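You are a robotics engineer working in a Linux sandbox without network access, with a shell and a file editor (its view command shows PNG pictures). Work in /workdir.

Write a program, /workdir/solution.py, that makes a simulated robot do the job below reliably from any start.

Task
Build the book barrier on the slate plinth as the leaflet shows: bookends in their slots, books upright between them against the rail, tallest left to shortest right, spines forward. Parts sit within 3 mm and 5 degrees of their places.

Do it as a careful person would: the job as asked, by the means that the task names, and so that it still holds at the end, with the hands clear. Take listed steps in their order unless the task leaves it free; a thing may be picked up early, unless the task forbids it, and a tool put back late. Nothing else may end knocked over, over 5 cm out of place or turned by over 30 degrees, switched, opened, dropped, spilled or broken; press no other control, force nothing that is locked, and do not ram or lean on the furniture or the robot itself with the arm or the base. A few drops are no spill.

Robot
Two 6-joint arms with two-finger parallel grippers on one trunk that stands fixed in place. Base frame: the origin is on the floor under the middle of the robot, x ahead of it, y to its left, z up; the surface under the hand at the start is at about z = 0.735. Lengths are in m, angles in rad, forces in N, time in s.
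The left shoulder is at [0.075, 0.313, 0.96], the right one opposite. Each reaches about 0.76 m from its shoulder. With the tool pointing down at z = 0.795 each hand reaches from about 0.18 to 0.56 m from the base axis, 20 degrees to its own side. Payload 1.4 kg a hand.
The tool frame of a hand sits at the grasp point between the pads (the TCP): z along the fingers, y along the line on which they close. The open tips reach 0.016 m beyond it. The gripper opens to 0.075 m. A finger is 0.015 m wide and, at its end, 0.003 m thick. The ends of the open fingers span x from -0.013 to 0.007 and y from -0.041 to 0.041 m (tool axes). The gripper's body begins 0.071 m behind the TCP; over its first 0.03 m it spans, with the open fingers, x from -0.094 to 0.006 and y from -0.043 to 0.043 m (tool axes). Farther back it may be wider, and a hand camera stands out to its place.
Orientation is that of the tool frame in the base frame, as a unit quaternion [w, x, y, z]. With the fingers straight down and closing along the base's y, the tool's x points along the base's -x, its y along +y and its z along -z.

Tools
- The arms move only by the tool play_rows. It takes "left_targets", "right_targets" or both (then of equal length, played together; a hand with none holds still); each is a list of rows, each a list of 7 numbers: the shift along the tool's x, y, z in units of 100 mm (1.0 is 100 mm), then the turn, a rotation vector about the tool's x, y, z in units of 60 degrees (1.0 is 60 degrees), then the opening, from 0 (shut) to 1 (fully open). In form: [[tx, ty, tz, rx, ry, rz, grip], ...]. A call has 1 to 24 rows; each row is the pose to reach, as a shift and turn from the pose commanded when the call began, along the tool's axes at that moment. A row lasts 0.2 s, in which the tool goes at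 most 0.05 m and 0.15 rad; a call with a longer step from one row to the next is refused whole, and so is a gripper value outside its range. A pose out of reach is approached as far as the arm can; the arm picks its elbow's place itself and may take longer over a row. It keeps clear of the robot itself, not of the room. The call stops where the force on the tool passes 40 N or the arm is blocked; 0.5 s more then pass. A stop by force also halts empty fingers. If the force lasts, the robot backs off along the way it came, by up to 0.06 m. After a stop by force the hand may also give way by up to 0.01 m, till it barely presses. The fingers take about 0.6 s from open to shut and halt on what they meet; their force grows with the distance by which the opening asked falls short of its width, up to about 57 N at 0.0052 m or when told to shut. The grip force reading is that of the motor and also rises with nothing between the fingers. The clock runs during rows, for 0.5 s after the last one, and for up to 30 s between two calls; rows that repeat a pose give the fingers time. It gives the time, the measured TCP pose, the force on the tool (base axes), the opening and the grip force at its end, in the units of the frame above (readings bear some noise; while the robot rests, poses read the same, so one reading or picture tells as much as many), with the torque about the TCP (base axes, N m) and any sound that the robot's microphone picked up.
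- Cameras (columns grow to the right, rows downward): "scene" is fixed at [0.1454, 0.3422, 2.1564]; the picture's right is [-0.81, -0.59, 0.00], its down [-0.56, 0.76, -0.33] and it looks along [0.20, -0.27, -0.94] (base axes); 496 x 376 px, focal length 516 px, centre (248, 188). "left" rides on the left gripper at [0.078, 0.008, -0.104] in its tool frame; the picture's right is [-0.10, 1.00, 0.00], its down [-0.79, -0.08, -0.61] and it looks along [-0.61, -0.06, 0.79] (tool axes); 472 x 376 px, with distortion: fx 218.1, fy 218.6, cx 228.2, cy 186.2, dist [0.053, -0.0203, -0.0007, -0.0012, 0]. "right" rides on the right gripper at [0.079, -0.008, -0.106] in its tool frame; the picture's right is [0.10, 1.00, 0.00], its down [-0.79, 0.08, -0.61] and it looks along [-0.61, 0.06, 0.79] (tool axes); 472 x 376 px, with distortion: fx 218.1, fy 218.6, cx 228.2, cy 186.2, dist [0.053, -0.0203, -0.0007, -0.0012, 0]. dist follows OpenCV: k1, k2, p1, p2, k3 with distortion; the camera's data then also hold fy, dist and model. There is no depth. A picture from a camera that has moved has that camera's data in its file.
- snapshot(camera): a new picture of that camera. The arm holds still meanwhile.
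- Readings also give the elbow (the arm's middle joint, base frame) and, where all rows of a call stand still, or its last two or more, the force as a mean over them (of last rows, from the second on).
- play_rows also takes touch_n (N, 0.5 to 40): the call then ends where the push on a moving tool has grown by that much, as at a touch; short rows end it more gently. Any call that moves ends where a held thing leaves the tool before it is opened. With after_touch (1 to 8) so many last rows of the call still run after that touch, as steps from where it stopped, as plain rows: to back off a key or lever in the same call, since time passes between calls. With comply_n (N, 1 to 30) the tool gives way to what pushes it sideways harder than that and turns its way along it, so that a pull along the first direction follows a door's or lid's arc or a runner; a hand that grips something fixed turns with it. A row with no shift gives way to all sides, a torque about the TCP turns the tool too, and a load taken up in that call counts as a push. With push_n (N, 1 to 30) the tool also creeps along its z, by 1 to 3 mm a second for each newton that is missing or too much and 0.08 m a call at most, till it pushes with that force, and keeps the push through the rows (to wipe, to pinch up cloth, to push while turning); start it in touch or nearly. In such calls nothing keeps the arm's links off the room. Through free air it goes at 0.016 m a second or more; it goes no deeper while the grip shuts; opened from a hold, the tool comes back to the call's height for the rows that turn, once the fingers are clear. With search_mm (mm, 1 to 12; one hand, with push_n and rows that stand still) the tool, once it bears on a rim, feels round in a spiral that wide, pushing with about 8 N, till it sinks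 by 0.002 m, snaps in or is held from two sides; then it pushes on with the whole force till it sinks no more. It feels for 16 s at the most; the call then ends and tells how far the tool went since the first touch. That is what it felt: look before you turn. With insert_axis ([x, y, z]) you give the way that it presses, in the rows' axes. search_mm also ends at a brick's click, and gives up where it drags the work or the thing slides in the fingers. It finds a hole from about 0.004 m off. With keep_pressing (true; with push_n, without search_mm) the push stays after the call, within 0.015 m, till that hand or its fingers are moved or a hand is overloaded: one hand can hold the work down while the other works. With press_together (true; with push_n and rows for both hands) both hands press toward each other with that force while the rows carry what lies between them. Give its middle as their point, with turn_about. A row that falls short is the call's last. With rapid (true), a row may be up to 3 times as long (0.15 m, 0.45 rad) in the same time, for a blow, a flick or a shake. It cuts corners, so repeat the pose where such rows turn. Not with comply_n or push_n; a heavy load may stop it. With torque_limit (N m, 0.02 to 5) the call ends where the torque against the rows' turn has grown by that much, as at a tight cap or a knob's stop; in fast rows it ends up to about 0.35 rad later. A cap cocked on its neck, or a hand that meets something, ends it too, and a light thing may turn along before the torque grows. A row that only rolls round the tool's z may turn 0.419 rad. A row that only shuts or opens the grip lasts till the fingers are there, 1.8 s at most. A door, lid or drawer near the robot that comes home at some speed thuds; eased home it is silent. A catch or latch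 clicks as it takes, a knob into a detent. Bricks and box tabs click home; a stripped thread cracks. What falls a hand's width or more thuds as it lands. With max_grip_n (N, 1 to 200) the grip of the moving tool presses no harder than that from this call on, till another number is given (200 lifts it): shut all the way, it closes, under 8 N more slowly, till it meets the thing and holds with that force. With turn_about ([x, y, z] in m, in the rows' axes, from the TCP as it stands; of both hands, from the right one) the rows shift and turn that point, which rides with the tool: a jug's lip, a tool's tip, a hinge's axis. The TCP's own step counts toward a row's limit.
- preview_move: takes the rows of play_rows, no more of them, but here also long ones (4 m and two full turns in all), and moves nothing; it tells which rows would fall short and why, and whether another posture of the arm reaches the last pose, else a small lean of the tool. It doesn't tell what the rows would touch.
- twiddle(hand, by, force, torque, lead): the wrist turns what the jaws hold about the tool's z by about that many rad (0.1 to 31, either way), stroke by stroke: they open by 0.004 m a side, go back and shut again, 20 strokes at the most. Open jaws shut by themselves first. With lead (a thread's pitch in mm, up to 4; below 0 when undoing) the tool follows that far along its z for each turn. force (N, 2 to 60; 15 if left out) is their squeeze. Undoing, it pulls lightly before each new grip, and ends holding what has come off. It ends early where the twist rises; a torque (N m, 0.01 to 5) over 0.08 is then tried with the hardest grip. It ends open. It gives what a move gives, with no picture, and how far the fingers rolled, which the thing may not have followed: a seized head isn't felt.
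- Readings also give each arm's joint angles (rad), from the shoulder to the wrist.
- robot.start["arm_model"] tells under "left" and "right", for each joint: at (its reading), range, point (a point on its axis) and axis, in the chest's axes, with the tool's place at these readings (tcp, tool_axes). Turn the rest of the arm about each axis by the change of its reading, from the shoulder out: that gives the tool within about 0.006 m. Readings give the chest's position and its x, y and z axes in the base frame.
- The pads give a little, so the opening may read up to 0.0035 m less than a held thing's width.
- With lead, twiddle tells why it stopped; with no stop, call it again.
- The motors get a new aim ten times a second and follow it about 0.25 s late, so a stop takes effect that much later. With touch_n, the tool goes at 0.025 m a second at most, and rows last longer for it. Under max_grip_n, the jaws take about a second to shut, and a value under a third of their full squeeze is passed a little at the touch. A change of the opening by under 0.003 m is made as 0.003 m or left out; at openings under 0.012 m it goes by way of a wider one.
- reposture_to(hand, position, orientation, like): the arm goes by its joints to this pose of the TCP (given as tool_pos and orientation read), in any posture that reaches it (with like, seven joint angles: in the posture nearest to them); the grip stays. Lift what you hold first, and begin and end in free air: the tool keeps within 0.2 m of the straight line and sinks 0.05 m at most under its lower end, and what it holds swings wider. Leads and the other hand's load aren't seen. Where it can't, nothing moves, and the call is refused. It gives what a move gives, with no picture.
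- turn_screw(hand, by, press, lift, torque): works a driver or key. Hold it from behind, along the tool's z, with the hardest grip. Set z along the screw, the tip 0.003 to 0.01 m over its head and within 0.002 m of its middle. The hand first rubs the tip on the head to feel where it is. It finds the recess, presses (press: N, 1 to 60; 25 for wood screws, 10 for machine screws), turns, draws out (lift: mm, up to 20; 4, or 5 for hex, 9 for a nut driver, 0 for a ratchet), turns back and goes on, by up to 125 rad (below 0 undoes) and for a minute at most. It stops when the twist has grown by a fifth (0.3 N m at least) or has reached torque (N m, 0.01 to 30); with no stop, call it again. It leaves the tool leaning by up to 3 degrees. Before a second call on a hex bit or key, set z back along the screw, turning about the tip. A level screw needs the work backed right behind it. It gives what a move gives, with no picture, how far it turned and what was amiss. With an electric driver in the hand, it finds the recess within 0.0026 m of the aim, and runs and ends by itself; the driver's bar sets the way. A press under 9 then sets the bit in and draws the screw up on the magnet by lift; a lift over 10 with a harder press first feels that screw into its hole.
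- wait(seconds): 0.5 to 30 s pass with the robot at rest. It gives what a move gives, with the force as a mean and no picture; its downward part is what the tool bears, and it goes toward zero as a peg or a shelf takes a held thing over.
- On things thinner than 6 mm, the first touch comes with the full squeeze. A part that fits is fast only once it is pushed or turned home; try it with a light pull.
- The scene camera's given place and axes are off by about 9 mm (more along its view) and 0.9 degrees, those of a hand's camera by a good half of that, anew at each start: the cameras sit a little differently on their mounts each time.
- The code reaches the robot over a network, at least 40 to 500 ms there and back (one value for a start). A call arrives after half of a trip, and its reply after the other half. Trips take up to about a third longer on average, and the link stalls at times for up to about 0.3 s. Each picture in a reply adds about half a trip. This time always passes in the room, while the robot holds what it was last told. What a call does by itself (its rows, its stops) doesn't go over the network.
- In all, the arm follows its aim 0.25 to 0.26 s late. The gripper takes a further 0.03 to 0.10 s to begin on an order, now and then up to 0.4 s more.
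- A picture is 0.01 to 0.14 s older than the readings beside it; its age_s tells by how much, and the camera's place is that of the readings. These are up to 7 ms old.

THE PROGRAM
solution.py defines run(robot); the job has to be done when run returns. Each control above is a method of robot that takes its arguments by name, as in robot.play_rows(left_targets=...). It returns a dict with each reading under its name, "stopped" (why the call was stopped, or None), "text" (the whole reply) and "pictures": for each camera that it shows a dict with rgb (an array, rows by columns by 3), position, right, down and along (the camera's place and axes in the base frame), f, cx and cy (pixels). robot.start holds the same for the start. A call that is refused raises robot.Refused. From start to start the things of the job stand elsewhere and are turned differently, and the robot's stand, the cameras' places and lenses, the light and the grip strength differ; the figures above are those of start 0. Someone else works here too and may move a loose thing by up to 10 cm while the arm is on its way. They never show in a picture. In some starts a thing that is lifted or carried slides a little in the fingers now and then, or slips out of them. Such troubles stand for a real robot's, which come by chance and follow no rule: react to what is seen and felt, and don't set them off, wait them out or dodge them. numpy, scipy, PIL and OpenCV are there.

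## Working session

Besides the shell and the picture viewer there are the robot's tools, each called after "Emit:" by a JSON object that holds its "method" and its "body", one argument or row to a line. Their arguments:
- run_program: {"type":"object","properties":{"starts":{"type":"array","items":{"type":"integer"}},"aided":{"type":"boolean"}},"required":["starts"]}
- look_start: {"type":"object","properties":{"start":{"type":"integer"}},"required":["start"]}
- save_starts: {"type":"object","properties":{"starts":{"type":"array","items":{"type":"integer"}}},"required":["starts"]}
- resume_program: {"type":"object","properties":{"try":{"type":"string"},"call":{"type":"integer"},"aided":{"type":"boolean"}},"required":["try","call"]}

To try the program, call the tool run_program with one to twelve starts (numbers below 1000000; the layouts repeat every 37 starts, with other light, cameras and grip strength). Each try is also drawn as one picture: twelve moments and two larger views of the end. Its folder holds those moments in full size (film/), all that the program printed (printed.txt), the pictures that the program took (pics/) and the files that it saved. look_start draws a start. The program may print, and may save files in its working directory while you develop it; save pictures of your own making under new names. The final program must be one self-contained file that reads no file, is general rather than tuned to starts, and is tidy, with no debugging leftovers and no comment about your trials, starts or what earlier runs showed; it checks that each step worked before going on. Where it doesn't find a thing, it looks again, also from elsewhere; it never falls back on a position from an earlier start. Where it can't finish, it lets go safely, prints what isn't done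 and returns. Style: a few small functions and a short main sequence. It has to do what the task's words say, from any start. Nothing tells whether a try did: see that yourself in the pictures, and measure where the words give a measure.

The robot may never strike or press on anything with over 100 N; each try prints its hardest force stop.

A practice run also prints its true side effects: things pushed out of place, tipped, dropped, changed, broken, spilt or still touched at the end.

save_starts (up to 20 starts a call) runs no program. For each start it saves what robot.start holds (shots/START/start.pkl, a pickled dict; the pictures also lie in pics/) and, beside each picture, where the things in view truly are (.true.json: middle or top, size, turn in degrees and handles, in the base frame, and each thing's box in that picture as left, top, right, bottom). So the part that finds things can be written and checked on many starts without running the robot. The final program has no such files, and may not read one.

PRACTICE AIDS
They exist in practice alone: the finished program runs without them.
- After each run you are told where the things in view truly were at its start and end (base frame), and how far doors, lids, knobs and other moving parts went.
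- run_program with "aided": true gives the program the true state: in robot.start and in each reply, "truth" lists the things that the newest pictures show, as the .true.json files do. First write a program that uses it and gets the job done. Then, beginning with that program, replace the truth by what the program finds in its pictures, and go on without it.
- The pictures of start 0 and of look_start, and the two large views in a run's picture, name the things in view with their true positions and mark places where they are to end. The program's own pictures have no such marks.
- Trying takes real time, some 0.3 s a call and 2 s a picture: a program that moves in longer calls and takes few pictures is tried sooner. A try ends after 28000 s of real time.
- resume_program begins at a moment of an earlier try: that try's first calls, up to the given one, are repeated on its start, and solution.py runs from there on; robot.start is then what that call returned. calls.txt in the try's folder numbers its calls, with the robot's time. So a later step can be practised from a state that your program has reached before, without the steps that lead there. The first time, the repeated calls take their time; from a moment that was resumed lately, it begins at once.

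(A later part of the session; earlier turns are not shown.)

```bash
cd /workdir && cat dev/core.py
```

```text
"""Builds the book barrier: the left bookend, the books from the tallest to the shortest, the right bookend.

The hand cameras match models of the parts to their pictures, which also corrects the arms' readings.
Books are stood on the plinth sticking out and then pushed to the rail; bookends go in corner first.
"""
from contextlib import suppress

import cv2
import numpy as np
from scipy.ndimage import gaussian_filter1d
from scipy.optimize import minimize
from scipy.spatial import ConvexHull
from scipy.spatial.transform import Rotation

MM, DEG = 0.001, np.pi / 180
UP, ROUND = (0, 0, 1), ((0, 1), (1, 3), (3, 2), (2, 0))
inv, norm = np.linalg.inv, np.linalg.norm

# The kit. Sizes are in m, colours are shares of the table's white.
BOARD_Z = 0.744
PLINTH_TOP, RAIL_X, SLOT_X, SLOT_Y, SLOT_DEPTH = 0.024, 0.056, -0.0048, 0.1194, 0.013
BOOK_DEPTH, END_THICKNESS, END_HEIGHT = 0.112, 0.018, 0.165
SLOPE = (-0.045, 0, 0.03), (0.009, 0, END_HEIGHT)  # a bookend's sloping front
COVER, SPINE, SUNK = 0.002, 0.004, 0.003
BOOKS = {  # thickness, height, colour
    "black": (0.030, 0.186, (0.34, 0.33, 0.33)),
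    "white": (0.026, 0.178, (1.10, 1.07, 1.03)),
    "green": (0.028, 0.170, (0.35, 0.53, 0.37)),
    "yellow": (0.024, 0.162, (1.00, 0.86, 0.30)),
    "blue": (0.027, 0.154, (0.40, 0.50, 0.70)),
    "pink": (0.024, 0.146, (0.98, 0.67, 0.74)),
    "brown": (0.026, 0.138, (0.68, 0.48, 0.36)),
    "orange": (0.025, 0.130, (1.05, 0.51, 0.31)),
}
PAGES, GRANITE = (0.97, 0.90, 0.78), (0.78, 0.71, 0.57)
SLATE, WOOD = (0.36, 0.36, 0.375), (0.48, 0.34, 0.19)

# The outline of the open left gripper as its camera sees it: both ends of each line, in mm, tool axes.
FINGER_LINES = MM * np.array([
    (6, 41, 11.3, 6, 45.4, -13), (6, 47.5, -17.4, 6, 60.5, -48.4), (2, 62.7, -68.3, -35, 63, -68.1),
    (-10.2, 37.6, 10.2, -22.9, 37.9, -3.3), (-28.4, 38.3, -9.6, -46, 39.5, -29.1),
    (6, -41, 11.3, 6, -45.4, -13), (6, -47.6, -17.5, 6, -61.6, -50.9), (2, -62.5, -61.2, -35, -62.2, -61.3),
    (-10.2, -37.6, 10.2, -22.9, -37.9, -3.3), (-28.4, -38.3, -9.6, -50.2, -39.8, -33.8),
    (6, 5.5, -62.9, 6, 26.5, -62.9), (-1.3, -18, -69.6, -1.3, 1.4, -69.6)]).reshape(-1, 2, 3)
FINGER = MM * np.array([(x, y, z) for z, far, thick in ((16, -7, 3), (-52, -67, 25), (-68, -78, 25))
                        for x in (6, far) for y in (0, thick)])
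OPEN = 0.075
STIFFNESS = np.array([80, 80, 80, 80, 10, 10, 10])  # of the joints, in N m per rad
PLAY = 0.25 * DEG  # how much of a joint's error changes with the posture


class Trouble(Exception):
    """A step did not work."""


# ---------------------------------------------------------------- geometry

def frame(shift=(0, 0, 0), turn=(0, 0, 0)):
    T = np.eye(4)
    T[:3, :3], T[:3, 3] = cv2.Rodrigues(np.array(turn, float))[0], shift
    return T


def coords(T):
    """The shift and the rotation vector of a frame."""
    return np.r_[T[:3, 3], Rotation.from_matrix(T[:3, :3]).as_rotvec()]


def gap(T, other):
    """How far two poses lie apart, a degree counting as a millimetre."""
    return norm(coords(inv(T) @ other) * np.repeat([1, MM / DEG], 3))


def hand(position, pitch, yaw=0):
    """A tool pose: fingers down and closing along y, then pitched forward and turned left by so many degrees."""
    return frame(position, (0, 0, yaw * DEG)) @ frame(turn=(0, np.pi - pitch * DEG, 0))


def carry(T, points):
    return points @ T[:3, :3].T + T[:3, 3]


def twists(T):
    """The twists (v, w) of shifts along and turns about the axes of a frame, one to a column."""
    return np.block([[T[:3, :3], np.cross(T[:3, 3], T[:3, :3].T).T], [np.zeros((3, 3)), T[:3, :3]]])


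def box(xs, ys, zs):
    return np.array([(x, y, z) for x in xs for y in ys for z in zs], float)


def edge(a, b, faces=(UP, UP), facing=(1, 2)):
    """Points along an edge, each with its direction, the normals of the two faces that meet there,
    and the least and the most of these that may face the camera for the edge to show."""
    a, b = np.array(a), np.array(b)
    points = np.linspace(a, b, max(2, int(norm(b - a) / (2 * MM))) + 2)[1:-1]
    return np.c_[points, np.tile(np.r_[(b - a) / norm(b - a), *faces, facing], (len(points), 1))]


def hull_edges(corners):
    hull = ConvexHull(corners)
    normals = hull.equations[:, :3]
    return [edge(*corners[np.intersect1d(hull.simplices[i], hull.simplices[j])], normals[[i, j]])
            for i, near in enumerate(hull.neighbors) for j in near if j > i and normals[i] @ normals[j] < 0.999]


def book_edges(thickness, height):
    """A hardback's edges; on its top, the borders between the cover and the sunken pages show best."""
    x, y, low, back = BOOK_DEPTH / 2, thickness / 2, height - SUNK, (-1, 0, 0)
    inner, spine = y - COVER, SPINE - x
    edges = [edge((-x, -y, 0), (-x, y, 0), (back, back)), edge((-x, -y, height), (-x, y, height), (back, UP), (1, 1)),
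             edge((spine, -inner, height), (spine, inner, height), (back, UP), (2, 2)),
             edge((x - SUNK, -inner, low), (x - SUNK, inner, low))]
    mark = box([-x], (-0.32 * y, 0.32 * y), (0.024 * height, 0.057 * height))  # the publisher's, on the spine
    edges += [edge(mark[i], mark[j], (back, back)) for i, j in ROUND]
    for k in (1, -1):
        out = (0, k, 0)
        edges += [edge((end * x, k * y, 0), (end * x, k * y, height), (out, (end, 0, 0))) for end in (1, -1)]
        edges += [edge((-x, k * y, 0), (x, k * y, 0), (out, out)),
                  edge((-x, k * y, height), (x, k * y, height), (out, UP), (1, 1)),
                  edge((spine, k * inner, height), (x, k * inner, height), (out, UP), (2, 2)),
                  edge((spine, -k * inner, low), (x - SUNK, -k * inner, low), (out, UP), (2, 2))]
    return edges


class Part:
    """A rigid thing made of coloured convex solids, with the edges and surface spots that it is known by."""

    def __init__(self, name, solids, edges, size=None):
        self.name, self.size = name, size
        self.T, self.state = np.eye(4), np.zeros(6)  # its pose, and the filter's correction to it
        self.holder, self.imprint, self.origin = None, None, None
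        self.known, self.sure, self.fixed = False, False, size is None
        self.shown, self.fit, self.match = 0, 0.0, 0.0  # edge points in the last picture, and how well it agreed
        self.edges, self.edge_ids = np.vstack(edges), np.repeat(range(len(edges)), [len(e) for e in edges])
        self.hulls, spots, rng = [], [], np.random.default_rng(0)
        for corners, colour in solids:
            hull = ConvexHull(corners)
            self.hulls.append(np.unique(hull.equations.round(7), axis=0))
            for (a, b, c), normal in zip(corners[hull.simplices], hull.equations[:, :3]):
                paint = PAGES if name in BOOKS and max(normal[0], normal[2]) > 0.5 else colour
                area = norm(np.cross(b - a, c - a)) * (0.35 if paint is PAGES else 1)
                if abs(normal[1]) > 0.5:  # sides lie in shade and are often hidden
                    paint, area = np.multiply(paint, 0.6), area * (0.03 if name in BOOKS else 0.5)
                spots += [np.r_[w @ [a, b, c], normal * area, paint] for w in rng.dirichlet((1, 1, 1), 16)]
        self.spots = rng.permutation([spot for spot in spots if spot[3] < 1e-9 and spot[5] > -1e-9])

    def pose(self):
        return (self.holder.tool() if self.holder else np.eye(4)) @ self.T @ frame(*np.split(self.state, 2))

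    def hides(self, eye, points):
        back = inv(self.pose())
        eye = carry(back, eye)
        rays = carry(back, points) - eye
        reach, hidden = 1 - 3 * MM / norm(rays, axis=1), np.zeros(len(points), bool)
        for planes in self.hulls:
            rate = rays @ planes[:, :3].T + 1e-12
            meet = -(planes[:, :3] @ eye + planes[:, 3] + 0.2 * MM) / rate
            hidden |= np.where(rate < 0, meet, 0).max(1).clip(0) < np.minimum(np.where(rate > 0, meet, 9).min(1), reach)
        return hidden


def make_kit():
    slab = box((-0.066, 0.066), (-0.146, 0.146), (0, PLINTH_TOP))
    rail = box((RAIL_X - MM, 0.066), (-0.1452, 0.1452), (PLINTH_TOP - 0.0005, 0.0517))
    edges = [e for e in hull_edges(slab) + hull_edges(rail) if e[0, 2] > PLINTH_TOP - 0.0001]
    for k in (1, -1):
        rim = box((-0.0455, 0.0455), (-0.0095, 0.0095), [0]) + (SLOT_X, k * SLOT_Y, PLINTH_TOP)
        edges += [edge(rim[i], rim[j]) for i, j in ROUND]
    kit = [Part("plinth", [(slab, SLATE), (rail, WOOD)], edges)]
    for name, (thickness, height, colour) in BOOKS.items():
        size = (BOOK_DEPTH, thickness, height)
        kit.append(Part(name, [(box((-0.5, 0.5), (-0.5, 0.5), (0, 1)) * size, colour)], book_edges(*size[1:]), size))
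    outline = ((-0.045, 0, 0), (0.045, 0, 0), (0.045, 0, END_HEIGHT), *SLOPE)
    wedge = np.array([(x, y * END_THICKNESS, z) for x, _, z in outline for y in (-0.5, 0.5)])
    for name in ("left bookend", "right bookend"):
        kit.append(Part(name, [(wedge, GRANITE)], hull_edges(wedge), (0.09, END_THICKNESS, END_HEIGHT)))
    return {part.name: part for part in kit}


# ---------------------------------------------------------------- the arms

class Arm:
    """One arm. Poses given to it are true ones; it allows for the errors of its joint readings."""

    def __init__(self, robot, side):
        self.robot, self.side, self.sign, self.reply = robot, side, 1 if side == "left" else -1, robot.start
        model, chest = robot.start["arm_model"][side], np.array(robot.start["chest position"])
        self.at, self.axes, self.points = np.array(model["at"]), np.array(model["axis"]), model["point"] + chest
        self.ranges = np.array(model["range"])
        self.home = frame(model["tcp"] + chest, Rotation.from_matrix(np.transpose(model["tool_axes"])).as_rotvec())
        self.mount = inv(self.read_pose()) @ camera_frame(robot.start["pictures"][side])
        self.state = np.zeros(26)  # joint offsets, joint play, the shoulder's shift and turn, the camera's
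        self.opening, self.white, self.seen_at = OPEN, None, self.joints()
        self.aim, self.loads = self.read_pose(), []  # the commanded pose; forces and the tool's points where they act
        self.outline = Part("fingers", [], [edge(a, b, facing=(0, 2)) for a, b in FINGER_LINES * (1, self.sign, 1)])
        self.outline.holder = self

    def read(self, what):
        return np.array(self.reply[f"{self.side}_{what}"])

    def joints(self):
        return self.read("joint angles")

    def read_pose(self):
        return frame(self.read("tool_pos"), Rotation.from_quat(np.roll(self.read("orientation"), -1)).as_rotvec())

    def chain(self, joints):
        """The tool frame at these joint angles, and the twists of the joints."""
        T, columns = np.eye(4), []
        for axis, point, angle in zip(self.axes, self.points, joints - self.at):
            columns.append(np.r_[np.cross(carry(T, point), T[:3, :3] @ axis), T[:3, :3] @ axis])
            T = T @ frame(point) @ frame(turn=axis * angle) @ frame(-point)
        return T @ self.home, np.transpose(columns)

    def true_chain(self, joints):
        T, J = self.chain(joints + self.state[:7] + self.state[7:14])
        return frame(self.state[14:17], self.state[17:20]) @ T, J

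    def error(self, joints):
        """What takes the tool from where it is read to where it is, at these joint readings."""
        return self.true_chain(joints)[0] @ inv(self.chain(joints)[0])

    def tool(self):
        return self.error(self.joints()) @ self.read_pose()

    def solve(self, goal):
        """The joint readings at which the tool truly has this pose, and whether the arm gets there with ease."""
        joints = self.joints()
        for _ in range(30):
            T, J = self.true_chain(joints)
            J = np.vstack([J[:3] + np.cross(J[3:].T, T[:3, 3]).T, 0.3 * J[3:]])
            miss = np.r_[goal[:3, 3] - T[:3, 3], 0.3 * coords(goal @ inv(T))[3:]]
            joints = joints + np.linalg.solve(J.T @ J + 1e-4 * np.eye(7), J.T @ miss).clip(-0.3, 0.3)
            if norm(miss) < MM:
                break
        room = np.minimum(joints - self.ranges[:, 0], self.ranges[:, 1] - joints)[self.axes.any(1)]
        return joints, norm(miss) < MM and room.min() > 0.1 and joints[3] > 0.4

    def aim_for(self, goal):
        """The pose to command for the tool to come to this true pose, with the soft joints giving way to its loads."""
        joints = self.solve(goal)[0]
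        T, J = self.chain(joints)
        torques = sum(J.T @ np.r_[force, np.cross(carry(T, point), force)] for force, point in self.loads)
        return self.chain(joints - torques / STIFFNESS)[0] @ inv(T) @ inv(self.error(joints)) @ goal

    def play(self, aim, opening=None, pace=0.04):
        """Commands a straight move, at most so far in each row, and gently with a load."""
        self.opening = self.opening if opening is None else opening
        way, pace = coords(inv(self.aim) @ aim), min(pace, 0.014) if self.loads else pace
        count = int(np.clip(np.ceil(max(norm(way[:3]) / pace, norm(way[3:]) / 0.13)), 1, 23))
        rows = [[*(10 * step[:3]).tolist(), *(step[3:] / (60 * DEG)).tolist(), min(1.0, float(self.opening / OPEN))]
                for step in np.linspace(0 * way, way, count + 1)[1:]]
        self.reply = self.robot.play_rows(**{f"{self.side}_targets": rows + rows[-1:]})
        if self.reply["stopped"]:
            self.aim = self.read_pose()
            raise Trouble(self.reply["stopped"])
        self.aim = self.aim_for(self.tool()) if "out of reach" in self.reply["text"] else aim
        if gap(self.aim, aim) > 15 * MM:
            raise Trouble(f"the {self.side} arm cannot reach")

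    def move(self, goal, opening=None, pace=0.04):
        self.play(self.aim_for(goal), opening, pace)

    def close_in(self, goal, within):
        """Shifts the command by most of what the tool lacks, as long as friction in the joints leaves it off."""
        for most in (0.045, 0.035, 0.03, 0.015):
            if gap(self.tool(), goal) > most:
                raise Trouble(f"the {self.side} arm is held back")
            if gap(self.tool(), goal) > within:
                self.play(self.aim @ frame(*np.split(0.8 * coords(inv(self.tool()) @ goal), 2)))

    def go(self, goal, within=4 * MM, opening=None, pace=0.04):
        self.move(goal, opening, pace)
        self.close_in(goal, within)

    def set_opening(self, opening):
        self.play(self.aim, opening)

    def solids(self):
        """The hand's solids in the tool frame."""
        half = self.read("grip_width") / 2
        fingers = [(FINGER + (0, half, 0)) * (1, sign, 1) for sign in (1, -1)]
        return fingers + [box((-0.094, 0.006), (-0.044, 0.044), (-0.1, -0.062))]


# ---------------------------------------------------------------- seeing

def camera_frame(picture):
    axes = np.transpose([picture["right"], picture["down"], picture["along"]])
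    return frame(picture["position"], Rotation.from_matrix(axes).as_rotvec())


def colour_match(seen, paint):
    """From 0 to 1: whether these are the paint's colours, in more or less light and gloss."""
< truncated lines 296-399 >
...:
        """How far along each normal the picture's edge lies, and how well it shows."""
        strength = self.contrast(pixels, normals, reach + 0.5)
        before, here, after = strength[:, :-2], strength[:, 1:-1], strength[:, 2:]
        steps = np.arange(-reach, reach + 0.1, 0.5)
        merit = (here > before) * (here >= after) * np.sqrt(here) * np.exp(-0.8 * (steps / reach) ** 2)
        best = np.arange(len(pixels)), merit.argmax(1)
        finer = 0.25 * (before - after)[best] / np.minimum((before - 2 * here + after)[best], -1e-6)
        return steps[best[1]] + finer.clip(-0.25, 0.25), ((here[best] - 0.03) / 0.06).clip(0, 1) * (merit[best] > 0)


class Imprint:
    """The pattern on the front of a part as the hand that has just gripped it sees it; it tells how the part slides."""

    def __init__(self, view, part):
        foot, top = ((-BOOK_DEPTH / 2, 0, 0), (-BOOK_DEPTH / 2, 0, part.size[2])) if part.name in BOOKS else SLOPE
        front = np.linspace(foot, top, 160)[6:-12, None] + np.linspace(-0.3, 0.3, 7)[:, None] * (0, part.size[1], 0)
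        self.points = front[view.shows(view.project(carry(part.pose(), front)))]
        self.pattern = view.pattern(carry(part.pose(), self.points)[None])[0]
        self.grip = inv(part.pose()) @ view.arm.tool()

    def find(self, view, part):
        """How well the pattern is found again, and the part's new pose in the hand if it has slid."""
        inside = inv(view.arm.tool()) @ part.pose()
        pivot = frame(turn=coords(inside)[3:])

        def poses(slides):
            return np.array([pivot @ frame((x * MM, 0, z * MM), (0, turn * DEG, 0)) @ pivot.T @ inside
                             for x, z, turn in slides])

        def merit(slides):
            T = view.arm.tool() @ poses(slides)
            found = view.pattern(self.points @ T[:, :3, :3].transpose(0, 2, 1) + T[:, None, :3, 3]) @ self.pattern
            return found - np.square(slides) @ (2e-3, 1e-4, 2e-4) / (1 + np.square(slides)[:, 1] / 150)

        def refine(slide):
            simplex = slide + np.vstack([np.zeros(3), 0.5 * np.eye(3)])
            return minimize(lambda s: -merit([s])[0], slide, method="Nelder-Mead",
                            options={"initial_simplex": simplex, "xatol": 0.03})

        best = refine(np.zeros(3))
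        if best.fun > -0.75:
            grid = box(np.arange(-40, 9, 4), np.arange(-85, 4, 1), np.arange(-10, 46, 2))
            merits = np.concatenate([merit(some) for some in np.array_split(grid, 60)])
            best = min([best, *map(refine, grid[np.argsort(-merits)[:4]])], key=lambda result: result.fun)
        return -best.fun, poses([best.x])[0] if -best.fun > merit([np.zeros(3)])[0] + 0.06 else None


def search(views, part, others):
    """Standing poses around the plinth at which the part's colours stand out in the pictures, the best first."""
    def match(poses, spots=part.spots, in_front=()):
        matches, shares = np.transpose([view.likeness(spots, poses, in_front) for view in views], (1, 0, 2))
        return (matches * shares).sum(0) / (shares.sum(0) + 0.2 * len(views) ** 0.5)

    def standing_out(poses, *args):
        beside = [match(poses @ frame((0, k * max(0.04, np.ptp(part.edges[:, 1])), 0)), *args) for k in (1, -1)]
        return match(poses, *args) - 0.8 * np.minimum(*beside)

    step, rng, found = 0.01 if part.size else 0.02, np.random.default_rng(0), []
    grid = box(np.arange(0.33, 0.76, step), np.arange(-0.6, 0.6, step), [BOARD_Z])
    for other in others:
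        local = carry(inv(other.pose()), grid)[:, :2]
        free = (np.abs(local) > np.ptp(other.edges[:, :2], axis=0) / 2 + (0.04, 0.008)).any(1)
        if other.name == "plinth":
            on_top = (np.abs(local) < (0.06, 0.14)).all(1)
            grid[on_top, 2] += PLINTH_TOP
            own_side = (local[:, 0] < 0.25) & ((local[:, 1] > 0) == (part.name == "left bookend"))
            free = (free | on_top) & (local[:, 0] < 0.18 if part.name in BOOKS else own_side)
        grid = grid[free]
    poses = np.tile(np.eye(4), (len(grid), 1, 1))
    poses[:, :3, 3] = grid
    merits = standing_out(poses, part.spots[:48])
    for _ in range(3):
        best = np.r_[grid[merits.argmax()], 0, 0, 0]
        merits[(np.abs(grid - best[:3]) < (6.1 * step, 2.1 * step, 1)).all(1)] = -1
        for size in (1, 0.6, 0.3):
            tries = best + rng.normal(size=(60, 6)) * size * (2 * step, 0.6 * step, 0, 0, 0, 10 * DEG)
            rated = match(np.array([frame(t[:3], t[3:]) for t in tries])) - 0.4 * tries[:, 5] ** 2
            best = tries[np.argsort(-rated)[:4]].mean(0)
        pose = frame(best[:3], best[3:])
        found.append((standing_out(pose[None], part.spots, others)[0], pose))
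    return sorted(found, key=lambda result: -result[0])


class World:
    """Where the parts and the arms truly are: one Kalman filter, fed with the edges in the hands' pictures."""

    def __init__(self, robot):
        self.robot, self.parts = robot, make_kit()
        self.plinth = self.parts["plinth"]
        self.arms = {side: Arm(robot, side) for side in ("left", "right")}
        things = [*self.arms.values(), *self.parts.values()]
        self.x, first = np.zeros(sum(len(thing.state) for thing in things)), 0
        self.P = np.zeros((len(self.x), len(self.x)))
        for thing in things:
            last = first + len(thing.state)
            thing.index, thing.state, first = np.arange(first, last), self.x[first:last], last
        for arm in self.arms.values():
            spread = np.r_[DEG * np.repeat([1, 2.3], [4, 3]), [PLAY] * 7, MM * np.array([7, 7, 4]),
                           DEG * np.array([0.3, 0.6, 0.5]), [5 * MM] * 3, [0.5 * DEG] * 3]
            self.P[arm.index, arm.index] = spread ** 2

    def known(self):
        return [part for part in self.parts.values() if part.known]

    def missing(self):
        return [name for name, part in self.parts.items() if not part.known]

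    def put(self, part, T, spread, holder=None):
        """Starts the estimate of a part afresh, measured from the plinth or from the hand that holds it."""
        shared = self.P[self.plinth.index]
        self.P = self.P - shared.T @ inv(shared[:, self.plinth.index] + 1e-12 * np.eye(6)) @ shared
        part.T, part.holder, part.known, part.state[:] = T, holder, True, 0
        self.P[part.index], self.P[:, part.index] = 0, 0
        self.doubt(part, spread)

    def doubt(self, part, spread):
        """Notes that a part may have moved by so many mm along and degrees about its axes."""
        self.P[part.index, part.index] += np.square(np.multiply(spread, [MM] * 3 + [DEG] * 3))
        part.sure = False

    def loosen(self, arm, extra=0.0):
        """Forgets the joints' play as far as the arm has moved since it was last seen."""
        moved, play = np.abs(arm.joints() - arm.seen_at), arm.index[7:14]
        kept = np.exp(-2 * moved.max() - np.minimum(30 * moved, 0.1))
        arm.seen_at = arm.joints()
        self.x[play] *= kept
        self.P[play] *= kept[:, None]
        self.P[:, play] *= kept
        self.P[play, play] += (1 - kept ** 2) * PLAY ** 2 + extra ** 2

    def lever(self, part, view):
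        """How each state twists the part against the camera."""
        A = np.zeros((6, len(self.x)))
        for arm, sign in ((view.arm, -1), (part.holder, 1)):
            if arm:
                J = arm.true_chain(arm.joints())[1]
                A[:, arm.index[:20]] += sign * np.c_[J, J, np.eye(6)]
        A[:, view.arm.index[20:]] -= twists(view.T)
        if part.known:
            A[:, part.index] += twists(part.pose())
        return A

    def outlines(self, view, parts):
        """The visible edge points of these parts: pixels, normals, how the states move them, weights,
        how far off they may be, and owners."""
        view.update()
        others, found = self.known(), []
        for owner, part in enumerate(parts):
            pixels, normals, pull, ids = view.edges(part, others)
            weight = 1 / (1 + np.bincount(ids)[ids] / 12)
            blur = np.hypot(1, 0.5 * MM * norm(pull[:, :3], axis=1) * bool(part.hulls))
            found.append((pixels, normals, pull @ self.lever(part, view), weight, blur, np.full(len(ids), owner)))
        return [np.concatenate(column) for column in zip(*found)]

    def align(self, view, parts):
        """Finds the likeliest overlay of these parts on the picture by a random search within the doubt."""
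        pixels, normals, J, weight, _, _ = self.outlines(view, parts)
        if len(pixels) < 8:
            return 0
        sizes, ways = np.linalg.eigh(self.P)
        root, rng = ways * np.sqrt(sizes.clip(0)), np.random.default_rng(0)
        _, gains, ways = np.linalg.svd(J @ root / np.sqrt(len(J)), full_matrices=False)
        if gains[0] < 0.6:
            return 0
        basis = root @ ways[:np.clip((gains > 0.3).sum(), 2, 8)].T
        moves, reach = J @ basis, int(min(3.5 * norm(gains) + 3, 40))
        strength = ((view.contrast(pixels, normals, reach) - 0.025) / 0.1).clip(0, 1) ** 0.7
        strength = (strength - 0.7 * gaussian_filter1d(strength, 10)) * weight[:, None]
        results = []
        for _ in range(4):
            mean, spread = np.zeros(basis.shape[1]), 1.5 * np.eye(basis.shape[1])
            for _ in range(8):
                blur = np.clip(0.5 * np.sqrt(np.mean(np.sum(moves @ spread * moves, 1))), 1.2, 4)
                tries = rng.multivariate_normal(mean, spread, 500)
                at = (2 * (tries @ moves.T + reach)).round().astype(int).clip(0, 4 * reach)
                merit = gaussian_filter1d(strength, blur)[np.arange(len(J)), at].sum(1) - 0.15 * (tries ** 2).sum(1)
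                best = tries[np.argsort(-merit)[:25]]
                mean, spread = best.mean(0), 1.3 * np.cov(best.T)
            results.append((merit.max(), mean))
        self.x += basis @ max(results, key=lambda result: result[0])[1]
        return gains[0]

    def settle(self, view, parts, lead=0.0):
        """Overlays these parts on the picture and rates each. Returns the fit of all, and the states and
        covariance that it implies; the filter itself stays as it was."""
        prior, P, good = self.x.copy(), self.P, np.zeros(1)
        self.x += lead
        if self.align(view, parts) > 4:
            self.align(view, parts)
        for reach in (3, 2, 1.5):
            pixels, normals, J, weight, blur, owners = self.outlines(view, parts)
            if len(pixels) < 8:
                P, good, owners = self.P, np.zeros(1), np.full(1, -1)
                break
            misses, trust = view.nearest_edges(pixels, normals, reach)
            left, drift = misses, self.x - prior
            for _ in range(3):
                weights = weight * trust / (1 + (left / (0.35 * reach * blur)) ** 2) ** 2 / (0.4 * blur) ** 2
                P = np.linalg.solve(np.eye(len(P)) + self.P @ (J.T * weights) @ J, self.P)
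                step = P @ (J.T @ (weights * (misses + J @ drift))) - drift
                left = misses - J @ step
            self.x += step
            good = trust * np.exp(-(left / (0.8 * blur)) ** 2)
        view.update()
        for owner, part in enumerate(parts):
            part.shown = (owners == owner).sum()
            part.fit = good[owners == owner].sum() / max(part.shown, 1)
            if part.known:
                others = [other for other in self.known() if other is not part]
                part.match = view.likeness(part.spots, part.pose()[None], others)[0][0]
        x, self.x[:] = self.x.copy(), prior
        return good.mean(), x, (P + P.T) / 2

    def fuse(self, view, parts, lead=0.0, least=0.42, likeness=0.0):
        """Takes in what the picture says of these parts, if their edges and colours fit it."""
        fit, x, P = self.settle(view, parts, lead)
        if fits := fit >= least and parts[0].match >= likeness:
            self.x[:], self.P = x, P
        view.update()
        return fits

    def reorient(self, view, part):
        """Takes in a picture in which a known part shows far from where the arm's readings put it."""
        A = inv(twists(part.pose())) @ self.lever(part, view)
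        gain = self.P @ A.T @ inv(A @ self.P @ A.T + np.diag(np.repeat([8 * MM, 3 * DEG], 3) ** 2))
        return any(self.fuse(view, [part], gain @ coords(inv(part.pose()) @ pose), 0.55)
                   for _, pose in search([view], part, []))

    def find(self, views, part):
        """Searches the pictures for a part whose place is not known."""
        merit, pose = search(views, part, self.known())[0]
        if merit > 0.15:
            self.put(part, pose, (10, 4, 0, 0, 0, 5) if part.size else (15, 15, 0, 0, 0, 4))
        return part.known

    def snapshot(self, arm):
        for each in self.arms.values():
            self.loosen(each)
        view = View(arm, self.robot.snapshot(camera=arm.side)["pictures"][arm.side], self.arms.values())
        if arm.read("grip_width") > OPEN - 0.3 * MM:
            self.fuse(view, [arm.outline], least=0.6)
            view.cover(self.arms.values())
        return view

    def follow(self, view, part):
        """Takes in how a held part has slid in the fingers, and makes sure that the grip is still good."""
        found, inside = part.imprint.find(view, part)
        if found >= 0.42 and inside is not None:
            self.put(part, inside, (0.7, 0.3, 0.5, 0.3, 0.5, 0.3), part.holder)
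        grip = inv(part.pose()) @ view.arm.tool()
        if found < 0.42 or gap(grip, part.imprint.grip) > 0.032 or grip[2, 3] > part.size[2] - MM:
            raise Trouble(f"the {part.name} has slipped in the fingers")

    def look(self, arm, target=None, least=0.42, likeness=0.0):
        """Takes a picture with this hand and brings all that shows well in it, and the target, up to date."""
        view = self.snapshot(arm)
        for part in self.known():
            if part.holder is arm:
                if part.imprint:
                    self.follow(view, part)
                self.fuse(view, [part])
            elif not part.fixed:
                self.P[part.index, part.index] += np.square((0.1 * MM, 0.1 * MM, 0, 0, 0, 0.1 * DEG))
        landmarks = [part for part in self.known() if part.sure]
        view.placed = bool(landmarks) and self.fuse(view, landmarks)
        for part in landmarks:
            if view.placed and not part.fixed and part.shown >= 50 and part.fit + part.match < 0.45:
                part.known = part.sure = False
        for part in sorted(self.known(), key=lambda part: part is not target):
            if part is target:
                part.sure = part.sure or self.fuse(view, [part], 0.0, least, likeness)
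            elif view.placed and not (part.sure or part.holder) and len(view.edges(part, self.known())[0]) >= 70:
                part.sure = self.fuse(view, [part], least=0.55, likeness=0.3)
        return view
```

```bash
cd /workdir && cat dev/x5.py; cat dev/dbg.py; cat dev/sum.py; ls runs | tail -5
```

```text
class Faulty2(Logged):
    """practice only: the bookend slides once while it is being put into its slot"""
    def __init__(s,robot):
        super().__init__(robot); s.rng=np.random.default_rng(); s.count=None; s.done=False
    def play_rows(s,**kw):
        (key,rows),=kw.items()
        if s.count is not None and not s.done and rows[-1][6]==0:
            s.count-=1
            if s.count<=0:
                k=int(s.rng.integers(2,4)); s.done=True
                rows[:0]=[[0,0,0,0,0,0,0.0192/OPEN]]*k+[[0]*7]; del rows[24:]; say('FAULT open',k)
        return Logged.__getattr__(s,'play_rows')(**kw)
def run(robot):
    hooks(); robot=Faulty2(robot); W=restore(robot,CK) if CK else World(robot)
    t0=tilted
    def tilt(sign,*a,**k):
        if a[:3]==(-8,5,6) and robot.count is None: robot.count=int(robot.rng.integers(2,8)); say('plan',robot.count)
        return t0(sign,*a,**k)
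    globals()['tilted']=tilt
    try: install(W,W.parts['right bookend' if CK else 'left bookend'])
    except Trouble as t: print('stopped',t)
import pickle, time, os, sys, glob, re
np.set_printoptions(precision=4,suppress=True,linewidth=200)
def load(path):
    out=[]
    with open(path+'/log.pkl','rb') as f:
        while True:
            try: out.append(pickle.load(f))
            except Exception: return out
class Logged:
    def __init__(s,robot):
        s.robot=robot; s.start=robot.start; s.Refused=robot.Refused; s.f=open('log.pkl','wb'); s.n=0
        pickle.dump(('start',{},robot.start),s.f)
    def note(s,**kw): pickle.dump(('note',kw,None),s.f); s.f.flush()
    def __getattr__(s,name):
        def call(**kw):
            r=getattr(s.robot,name)(**kw); s.n+=1; s.last=r
            pickle.dump((name,kw,r),s.f); s.f.flush()
            return r
        return call
class Fake:
    def __init__(s,start): s.start=start
def shots(path):
    log=load(path); last=log[0][2]; out=[]
    for n,kw,r in log[1:]:
        if r is None: continue
        if n=='snapshot': out.append((kw['camera'],r['pictures'][kw['camera']],last))
        elif 'left_tool_pos' in r: last=r
    return log[0][2],out
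def layout(n):
    n%=37; dx,dy=(0,0) if n in (0,2,10,14,29) else (.05,0) if n in (1,9,13,16,19,21,26) else (.05,.05) if n in (22,27,32) else (0,.05)
    at=dict(black=(.437,-.249),white=(.437,.338),green=(.437,-.371),yellow=(.437,.216),blue=(.425,.399),pink=(.425,-.31),brown=(.425,.277),orange=(.425,-.188),plinth=(.43,.014),board=(.505,.014))
    at['left bookend']=(.6,.284); at['right bookend']=(.6,-.256)
    return {k:np.array([x+dx,y+dy]) for k,(x,y) in at.items()}
def draw(W,view,parts=None,s=2,gamma=0.7,text=''):
    im=cv2.resize((255*np.clip(view.image[:,:,::-1]*0.85,0,1)**gamma).astype(np.uint8),None,fx=s,fy=s,interpolation=cv2.INTER_CUBIC)
    for c in cv2.findContours(1-view.free,cv2.RETR_LIST,cv2.CHAIN_APPROX_SIMPLE)[0]: cv2.polylines(im,[(c*s).astype(np.int32)],True,(255,120,0),1)
    parts=W.known() if parts is None else parts
    if parts:
        px,nn,J,sh,bl,ow=W.outlines(view,parts)
        if len(px):
            off,w=view.nearest_edges(px,nn,2)
            for uv,n,w_,o in zip(px,nn,w,off):
                t=np.array([n[1],-n[0]])*1.2; a=((uv-t+.5)*s-.5)*16; b=((uv+t+.5)*s-.5)*16
                cv2.line(im,tuple(a.astype(int)),tuple(b.astype(int)),(0,255,0) if w_>0.3 and abs(o)<0.8 else (0,0,255),1,cv2.LINE_AA,4)
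    im=im[::-1,::-1].copy(); cv2.putText(im,text,(5,18),0,0.6,(0,255,255),1,cv2.LINE_AA); return im
def sheet(ims,ncol,path):
    ims=list(ims)
    while len(ims)%ncol: ims.append(np.zeros_like(ims[0]))
    cv2.imwrite(path,np.vstack([np.hstack(ims[i:i+ncol]) for i in range(0,len(ims),ncol)]))
LOG=None
def say(*a):
    global LOG
    if LOG is None: LOG=open('notes.txt','w')
    LOG.write(' '.join(map(str,a))+'\n'); LOG.flush()
def mmdeg(T): return np.round(coords(T)*np.repeat([1000,1/DEG],3),1)
def instrument():

    look0=World.look; move0=Arm.move; count=[0]
    def look(self,arm,*a,**k):
        v=look0(self,arm,*a,**k); n=self.robot.n
        cv2.imwrite(f'v{n:03d}.jpg',draw(self,v,text=f'{n} {arm.side}'),[1,88])
        say(f'#{n} look {arm.side} placed={v.placed}',' '.join(f'{p.name[:3]}{p.name[-1]}:{p.shown}/{p.fit:.2f}/{getattr(p,"match",0):.2f}'+('' if p.sure else '?') for p in self.known() if p.shown>8 and len(v.edges(p,self.known())[0])>8))
        self.robot.note(n=n,x=self.x.copy(),P=self.P.astype(np.float32),parts={p.name:(p.T,p.holder and p.holder.side,p.known,p.sure) for p in self.parts.values()},white=arm.white)
        return v
    def play(self,aim,*a,**k):
        try: play0(self,aim,*a,**k)
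        finally:
            T=self.tool(); goal=GOAL.get(self.side) if KEEP else GOAL.pop(self.side,None)
            e='' if goal is None else f'err {np.round((T[:3,3]-goal[:3,3])*1000,1)} {np.round(coords(T@inv(goal))[3:]/DEG,1)}'
            extra=[l for l in self.reply['text'].splitlines() if not l.startswith(('time_s','left_','right_','chest','left joints','right joints','truth'))]
            say(f'#{self.robot.n} {self.side[0]} at {np.round(T[:3,3]*1000,1)}',e,'F',self.read('contact_force'),'g',self.read('grip_width'),*[l[:200] for l in extra])
    def move(self,goal,*a,**k): GOAL[self.side]=goal; move0(self,goal,*a,**k)
    def close_in(self,goal,*a,**k):
        GOAL[self.side]=goal; KEEP.append(1)
        try: close0(self,goal,*a,**k)
        finally: KEEP.clear(); GOAL.pop(self.side,None)
    play0=Arm.play; close0=Arm.close_in; GOAL={}; KEEP=[]
    World.look=look; Arm.move=move; Arm.play=play; Arm.close_in=close_in
def checkpoint(W,name):
    r=W.robot; W.robot=None
    for a in W.arms.values(): a.robot=None
    st=dict(x=W.x.copy(),P=W.P.copy(),n=r.n,
        parts={k:{f:(v.side if f=='holder' and v else vars(v) if f=='imprint' and v else v) for f,v in vars(p).items() if f not in('edges','edge_ids','hulls','spots','state','index','size')} for k,p in W.parts.items()},
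        arms={k:{f:v for f,v in vars(a).items() if f not in('robot','state','index','outline')} for k,a in W.arms.items()},start=r.start)
    pickle.dump(st,open(f'ck_{name}.pkl','wb')); say(f'checkpoint {name} at call {r.n}')
    W.robot=r
    for a in W.arms.values(): a.robot=r
def restore(robot,path):
    st=pickle.load(open(path,'rb')); robot.start=st['start']; robot.n=st['n']; W=World(robot); W.x[:]=st['x']; W.P=st['P']
    for k,d in st['arms'].items(): vars(W.arms[k]).update(d)
    for k,d in st['parts'].items():
        vars(W.parts[k]).update(d); W.parts[k].holder=W.arms.get(d['holder'])
        if d.get('imprint'): W.parts[k].imprint=Imprint.__new__(Imprint); vars(W.parts[k].imprint).update(d['imprint'])
    return W
def truth_poses(reply):
    out={}
    t=reply.get('truth') or []
    if isinstance(t,dict): t=[x for v in t.values() for x in (v if isinstance(v,list) else [v])]
    for t in t:
        if not isinstance(t,dict) or 'name' not in t: continue
        n=t['name']
        if 'bookend' in n: k='left bookend' if t['centre'][1]>0.04 else 'right bookend'
        elif 'pocket' in n: k=n.split()[0]
        elif 'plinth' in n: k='plinth'
        else: continue
        out[k]=t
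    return out
TRUE={}
def compare(W,names=None):
    T=truth_poses(W.robot.last); 
    if 'plinth' in T: TRUE['plinth']=T['plinth']
    m=re.search(r'start(\d+)$',os.getcwd())
    if m and 'plinth' not in TRUE: TRUE['plinth']=dict(centre=[*layout(int(m[1]))['plinth'],0.77])
    if 'plinth' not in TRUE or not W.parts['plinth'].known: return
    o=np.array(TRUE['plinth']['centre'])*(1,1,0)+(0,0,BOARD_Z); back=inv(W.parts['plinth'].pose())
    for k,t in T.items():
        p=W.parts[k]
        if k=='plinth' or not p.known or (names and k not in names): continue
        E=back@p.pose(); c=carry(E,np.array([0,0,p.size[2]/2])); tr=np.array(t['centre'])-o
        say(f'      {k}: est {np.round(c*1000,1)} rot {mmdeg(E)[3:]}  true {np.round(tr*1000)} yaw {(t["yaw"]+180)%180-90:.1f} tilt {t["tilt"]}  diff {np.round((c-tr)*1000,1)}')
def replay(path):
    """yields (n, W, view) for each logged look, with the state after that look"""
    log=load(path); start=log[0][2]
    if 'left' not in start.get('pictures',{}) or 'right' not in start['pictures']: start=pickle.load(open(sorted(glob.glob(path+'/ck_*.pkl'))[0],'rb'))['start']
    W=World(Fake(start)); last={s:start for s in W.arms}; snap=None
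    for name,kw,r in log[1:]:
        if name=='snapshot': snap=(kw['camera'],r)
        elif name=='note':
            W.x[:]=kw['x']; W.P=kw['P'].astype(float)
            for k,(T,h,known,sure) in kw['parts'].items(): p=W.parts[k]; p.T,p.holder,p.known,p.sure=T,W.arms.get(h),known,sure
            for s,a in W.arms.items(): a.reply=last[s]; a.seen_at=a.joints()
            a=W.arms[snap[0]]; a.white=kw['white']; v=View(a,snap[1]['pictures'][snap[0]],W.arms.values()); v.reply=snap[1]
            yield kw['n'],W,v
        elif 'left_tool_pos' in r:
            for s in W.arms:
                if s+'_targets' in kw: last[s]=r

def hooks():
    g=globals(); instrument()
    def wrap(name,before=None,after=None):
        f=g[name]
        def w(*a,**k):
            say('>>',name,*[x.name for x in a if isinstance(x,Part)])
            if before: before(*a)
            try: r=f(*a,**k)
            except Trouble as t:
                say('!!',name,t); raise
            if after: after(*a)
            return r
        g[name]=w
    def done(W,part):
        say('== done',part.name,np.round(offset(W,part),1),f'cpu {time.process_time():.0f} wall {time.time()-T0:.0f}'); checkpoint(W,part.name.split()[0])
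    wrap('install',after=done)
    for n in ('survey','inspect','grip_book','grip_end','pick_up','bring','set_down','push','line_up','insert','put_back','let_go'): wrap(n)
    wrap('review',after=lambda W:[say('== review',k,np.round(offset(W,W.parts[k]),1),W.parts[k].fixed,W.parts[k].shown,round(W.parts[k].fit,2)) for k in PLACES])
    look1=World.look
    def look(self,arm,target=None,*a,**k):
        v=look1(self,arm,target,*a,**k)
        for p in self.known():
            if p.holder is arm or p is target:
                if self.plinth.known and abs(offset(self,p)[1])<40: say('      off',p.name,np.round(offset(self,p),1))
                compare(self,[p.name])
        return v
    World.look=look
    find0=Imprint.find
    def find(self,view,part):
        was=inv(view.arm.tool())@part.pose(); r=find0(self,view,part)
        say(f'      imprint {r[0]:.2f}','' if r[1] is None else f'SLID {mmdeg(inv(was)@r[1])}'); return r
    Imprint.find=find
    search0=search
    def srch(views,part,others):
        r=search0(views,part,others); say('      search',part.name,[(round(float(m),2),*np.round(T[:2,3],3).tolist()) for m,T in r]); return r
    g['search']=srch
    p0=print
    def pr(*a,**k): p0(*a,**k); say('PRINT',*a)
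    g['print']=pr
T0=time.time()
class Faulty(Logged):
    """practice only: lets held things slide in mid-move"""
    RATE=0.5
    def __init__(s,robot):
        super().__init__(robot); s.rng=np.random.default_rng(); s.plan={}; s.weak=set(); s.last=robot.start; s.shut={}
    def play_rows(s,**kw):
        (key,rows),=kw.items(); side=key.split('_')[0]; w=s.last.get(side+'_grip_width') or s.w[side]
        shut=rows[-1][6]==0
        if shut and not s.shut.get(side): s.plan[side]=((2 if s.rng.random()<0.4 else s.rng.integers(5,15)) if s.rng.random()<s.RATE else -1)
        s.shut[side]=shut
        if side in s.weak: kw['max_grip_n']=200; s.weak.discard(side)
        if shut and w>0.012:
            s.plan[side]-=1
            if s.plan[side]==0:
                if len(rows)<4 or s.z[side]>0.95: s.plan[side]=1
                elif s.rng.random()<0.3:
                    kw['max_grip_n']=float(s.rng.uniform(2.5,6)); s.weak.add(side); say('FAULT weak',kw['max_grip_n'])
                else:
                    i=int(s.rng.integers(0,max(1,len(rows)-4))) if s.rng.random()<0.5 else 0; k=int(s.rng.integers(2,5))
                    for r in rows[i:i+k]: r[:]=[*r[:6],(w+0.0012)/OPEN]
                    rows[-1]=[*rows[-1][:6],0.0]; say('FAULT open rows',i,k,'of',len(rows))
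        r=Logged.__getattr__(s,'play_rows')(**kw); s.w={x:r[x+'_grip_width'] for x in('left','right')}; s.z={x:r[x+'_tool_pos'][2] for x in('left','right')}
        return r
"""summary of the notes of a batch"""
import re,sys,glob,numpy as np
for d in sorted(glob.glob(f'/workdir/runs/{sys.argv[1]}_start*'),key=lambda p:int(p.split('start')[1])):
    L=open(d+'/notes.txt').read().splitlines()
    done=[(l.split('[')[0][8:].strip(),np.array(l.split('[')[1].split(']')[0].split(),float)) for l in L if l.startswith('== done')]
    rev=[np.array(l.split('[')[1].split(']')[0].split(),float) for l in L if l.startswith('== review')]
    big=[l for l in L if 'SLID' in l and np.abs(np.array(l.split('[')[1].split(']')[0].split(),float)).max()>3]
    n=lambda k:sum(l.startswith('>> '+k) for l in L)
    print(d.split('/')[-1],'survey',n('survey'),'inspect',n('inspect'),'bring',n('bring'),'slides',len(big),'min imprint',min([float(l.split()[1]) for l in L if l.strip().startswith('imprint')]+[1]),
      'max done',np.abs([o for _,o in done]).max(0) if done else '', 'max review',np.abs(rev).max(0) if rev else '',[l for l in L if 'wall' in l][-1].split(']')[1] if done else '')
    for i,l in enumerate(L):
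        if l.startswith('PRINT') and 'barrier stands' not in l: print('    ',i,l[:150])
042_start107
042_start108
042_start109
042_start110
042_start111
```

```bash
cd /workdir && sed -n 290,402p dev/core.py; cat dev/a23.py | head -40
```

```text
    axes = np.transpose([picture["right"], picture["down"], picture["along"]])
    return frame(picture["position"], Rotation.from_matrix(axes).as_rotvec())


def colour_match(seen, paint):
    """From 0 to 1: whether these are the paint's colours, in more or less light and gloss."""
    hue, own = np.diff(seen), np.diff(paint)
    strength = ((hue * own).sum(-1) / ((own * own).sum(-1) + 1e-9)).clip(0.65, 1.35)
    off_hue = norm(hue - strength[..., None] * own, axis=-1) / (0.022 + 0.08 * norm(own, axis=-1))
    off_light = np.log((seen.mean(-1) + 0.1) / (paint.mean(-1) + 0.1)) / 0.33
    return np.exp(-0.5 * (off_hue ** 2 + off_light ** 2))


class View:
    """A picture of a hand camera."""

    def __init__(self, arm, picture, arms):
        self.arm, self.placed, rgb = arm, False, picture["rgb"].astype(np.float32)
        self.focal = np.array([picture["f"], picture.get("fy", picture["f"])])
        self.centre, self.dist = np.array([picture["cx"], picture["cy"]]) - 0.5, picture.get("dist", [0] * 5)
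        if arm.white is None:
            pixels = rgb.reshape(-1, 3)
            arm.white = np.median(pixels[pixels.sum(1) > np.percentile(pixels.sum(1), 75)], axis=0)
        self.image = cv2.GaussianBlur(rgb / arm.white.astype(np.float32), (0, 0), 0.6)
        self.colours = cv2.medianBlur(self.image, 3)
        grey = np.log(self.image.mean(2) + 0.1)
        self.detail = grey - gaussian_filter1d(grey, 4, axis=0)
        self.cover(arms)

    def cover(self, arms):
        """Marks the pixels that the hands leave free."""
        self.update()
        self.free = np.ones(self.image.shape[:2], np.uint8)
        for other in arms:
            for corners in other.solids():
                points = carry(other.tool(), corners)
                if (carry(inv(self.T), points)[:, 2] > 0.01).all():
                    cv2.fillConvexPoly(self.free, cv2.convexHull(self.project(points).astype(np.int32)), 0)
        self.free = cv2.erode(self.free, np.ones((9, 9), np.uint8))

    def update(self):
        self.T = self.arm.tool() @ self.arm.mount @ frame(self.arm.state[20:23], self.arm.state[23:])

    def project(self, points):
        local = (points - self.T[:3, 3]) @ self.T[:3, :3]
        x, y = np.moveaxis(local[..., :2] / np.maximum(local[..., 2:], 1e-3), -1, 0).clip(-9, 9)
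        k1, k2, p1, p2, k3 = self.dist
        r = np.minimum(x * x + y * y, 2.2)
        gain = 1 + r * (k1 + r * (k2 + r * k3))
        bent = [x * gain + 2 * p1 * x * y + p2 * (r + 2 * x * x), y * gain + p1 * (r + 2 * y * y) + 2 * p2 * x * y]
        return np.stack(bent, -1) * self.focal + self.centre

    def shows(self, pixels, masked=True):
        """Which of these pixels lie in the picture and are not covered by a hand."""
        height, width = self.free.shape
        u, v = np.moveaxis(pixels.round().astype(int), -1, 0)
        inside = (u > 3) & (u < width - 4) & (v > 3) & (v < height - 4)
        return inside & ((self.free[v * inside, u * inside] > 0) | (not masked))

    def visible(self, points, others):
        hidden = [other.hides(self.T[:3, 3], points) for other in others]
        return ~np.any(hidden, axis=0) if hidden else np.ones(len(points), bool)

    def likeness(self, spots, poses, others=()):
        """For each pose of these spots: how well their colours match where they show, and what share shows."""
        points = spots[:, :3] @ poses[:, :3, :3].transpose(0, 2, 1) + poses[:, None, :3, 3]
        sight = self.T[:3, 3] - points
        area = (spots[:, 3:6] @ poses[:, :3, :3].transpose(0, 2, 1) * sight).sum(2).clip(0) / norm(sight, axis=2)
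        pixels = self.project(points)
        shown = self.shows(pixels) & (area > 0)
        shown[shown] = self.visible(points[shown], others)
        u, v = np.moveaxis((pixels * shown[..., None]).round().astype(int), -1, 0)
        match = colour_match(self.colours[v, u], spots[:, 6:])
        seen = (area * shown).sum(1) + 1e-12
        return (match * area * shown).sum(1) / seen, seen / (area.sum(1) + 1e-9)

    def pattern(self, points):
        """The picture's fine detail at these points, scaled to length 1 along the last axis."""
        detail = cv2.remap(self.detail, self.project(points).astype(np.float32), None, cv2.INTER_LINEAR)
        return detail / (norm(detail, axis=-1, keepdims=True) + 1e-9)

    def edges(self, part, others):
        """The part's visible edge points: pixels, normals, and how a twist moves them along their normals."""
        T = part.pose()
        sight = carry(inv(T), self.T[:3, 3]) - part.edges[:, :3]
        faces = (np.einsum("nd,nkd->nk", sight, part.edges[:, 6:12].reshape(-1, 2, 3)) > 0).sum(1)
        facing = (faces >= part.edges[:, 12]) & (faces <= part.edges[:, 13])
        points, along = carry(T, part.edges[:, :3]), part.edges[:, 3:6] @ T[:3, :3].T
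        pixels = self.project(points)
        run = np.cumsum(norm(np.diff(pixels, axis=0, prepend=pixels[:1]), axis=1)) // 5
        shown = self.shows(pixels, bool(part.hulls)) & (norm(sight, axis=1) > (0.085 if part.hulls else 0))
        keep = np.flatnonzero(facing & shown & (np.diff(run, prepend=-1) > 0))
        keep = keep[self.visible(points[keep], [o for o in others if o is not part or len(o.hulls) > 1])]
        points, pixels = points[keep], pixels[keep]
        slopes = np.stack([self.project(points + 1e-5 * axis) - pixels for axis in np.eye(3)], 1) / 1e-5
        tangents = np.einsum("nk,nkd->nd", along[keep], slopes)
        normals = tangents[:, ::-1] * (-1, 1) / (norm(tangents, axis=1)[:, None] + 1e-9)
        pull = np.einsum("nkd,nd->nk", slopes, normals)
        return pixels, normals, np.c_[pull, np.cross(points, pull)], part.edge_ids[keep]

    def contrast(self, pixels, normals, reach):
        """The strength of edges across each normal, at half-pixel steps from -reach to reach."""
        steps = np.arange(-reach - 1, reach + 1.1, 0.5)[:, None]
        tangents, profile = normals[:, ::-1] * (1, -1), 0
        for side in (-3, -1.5, 0, 1.5, 3):
            at = ((pixels + side * tangents)[:, None] + steps * normals[:, None]).astype(np.float32)
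            profile += cv2.remap(self.image, at, None, cv2.INTER_LINEAR, borderMode=cv2.BORDER_REPLICATE) / 5
        return norm(profile[:, 4:] - profile[:, :-4], axis=2)

    def nearest_edges(self, pixels, normals, reach):
        """How far along each normal the picture's edge lies, and how well it shows."""
        strength = self.contrast(pixels, normals, reach + 0.5)
        before, here, after = strength[:, :-2], strength[:, 1:-1], strength[:, 2:]
import re,sys,glob,numpy as np
rows={'left':[],'right':[]}
for pat in sys.argv[1:]:
  for d in sorted(glob.glob(f'/workdir/runs/{pat}_start*')):
    L=open(d+'/notes.txt').read().splitlines()
    for side in rows:
        cur=None; xs=[]; insp=None; fit=None; presses=0; first=True
        for i,l in enumerate(L):
            if l.startswith('>> '): 
                cur=l
                if l.startswith(f'>> insert {side}') and xs: break
            m=re.search(side+r' bookend: est.*diff \[(.*)\]',l)
            if m and cur.startswith(f'>> inspect {side} bookend'):
                insp=np.array(m[1].split(),float); f=re.search(side[:3]+r'd:(\d+)/([\d.]+)',L[i-1]) or re.search(side[:3]+r'd:(\d+)/([\d.]+)',L[i-2]); fit=f and f[2]
            if m and cur.startswith(f'>> bring {side} bookend') and L[i-1].strip().startswith('off '):
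                xs.append(np.array(m[1].split(),float))
        if xs: rows[side].append((d.split('/')[-1],insp,fit,np.median(xs,0),len(xs)))
for side,r in rows.items():
    X=np.array([a[3] for a in r]); print(side,len(r),'mean',X.mean(0).round(1),'sd',X.std(0).round(1))
    print('  x sorted',np.sort(X[:,0]).round(1))
    print('  looks',sorted(a[4] for a in r))
    for a in r:
        if abs(a[3][0])>3.4 or a[4]>(8 if side=="left" else 5): print('  ',*a)
```

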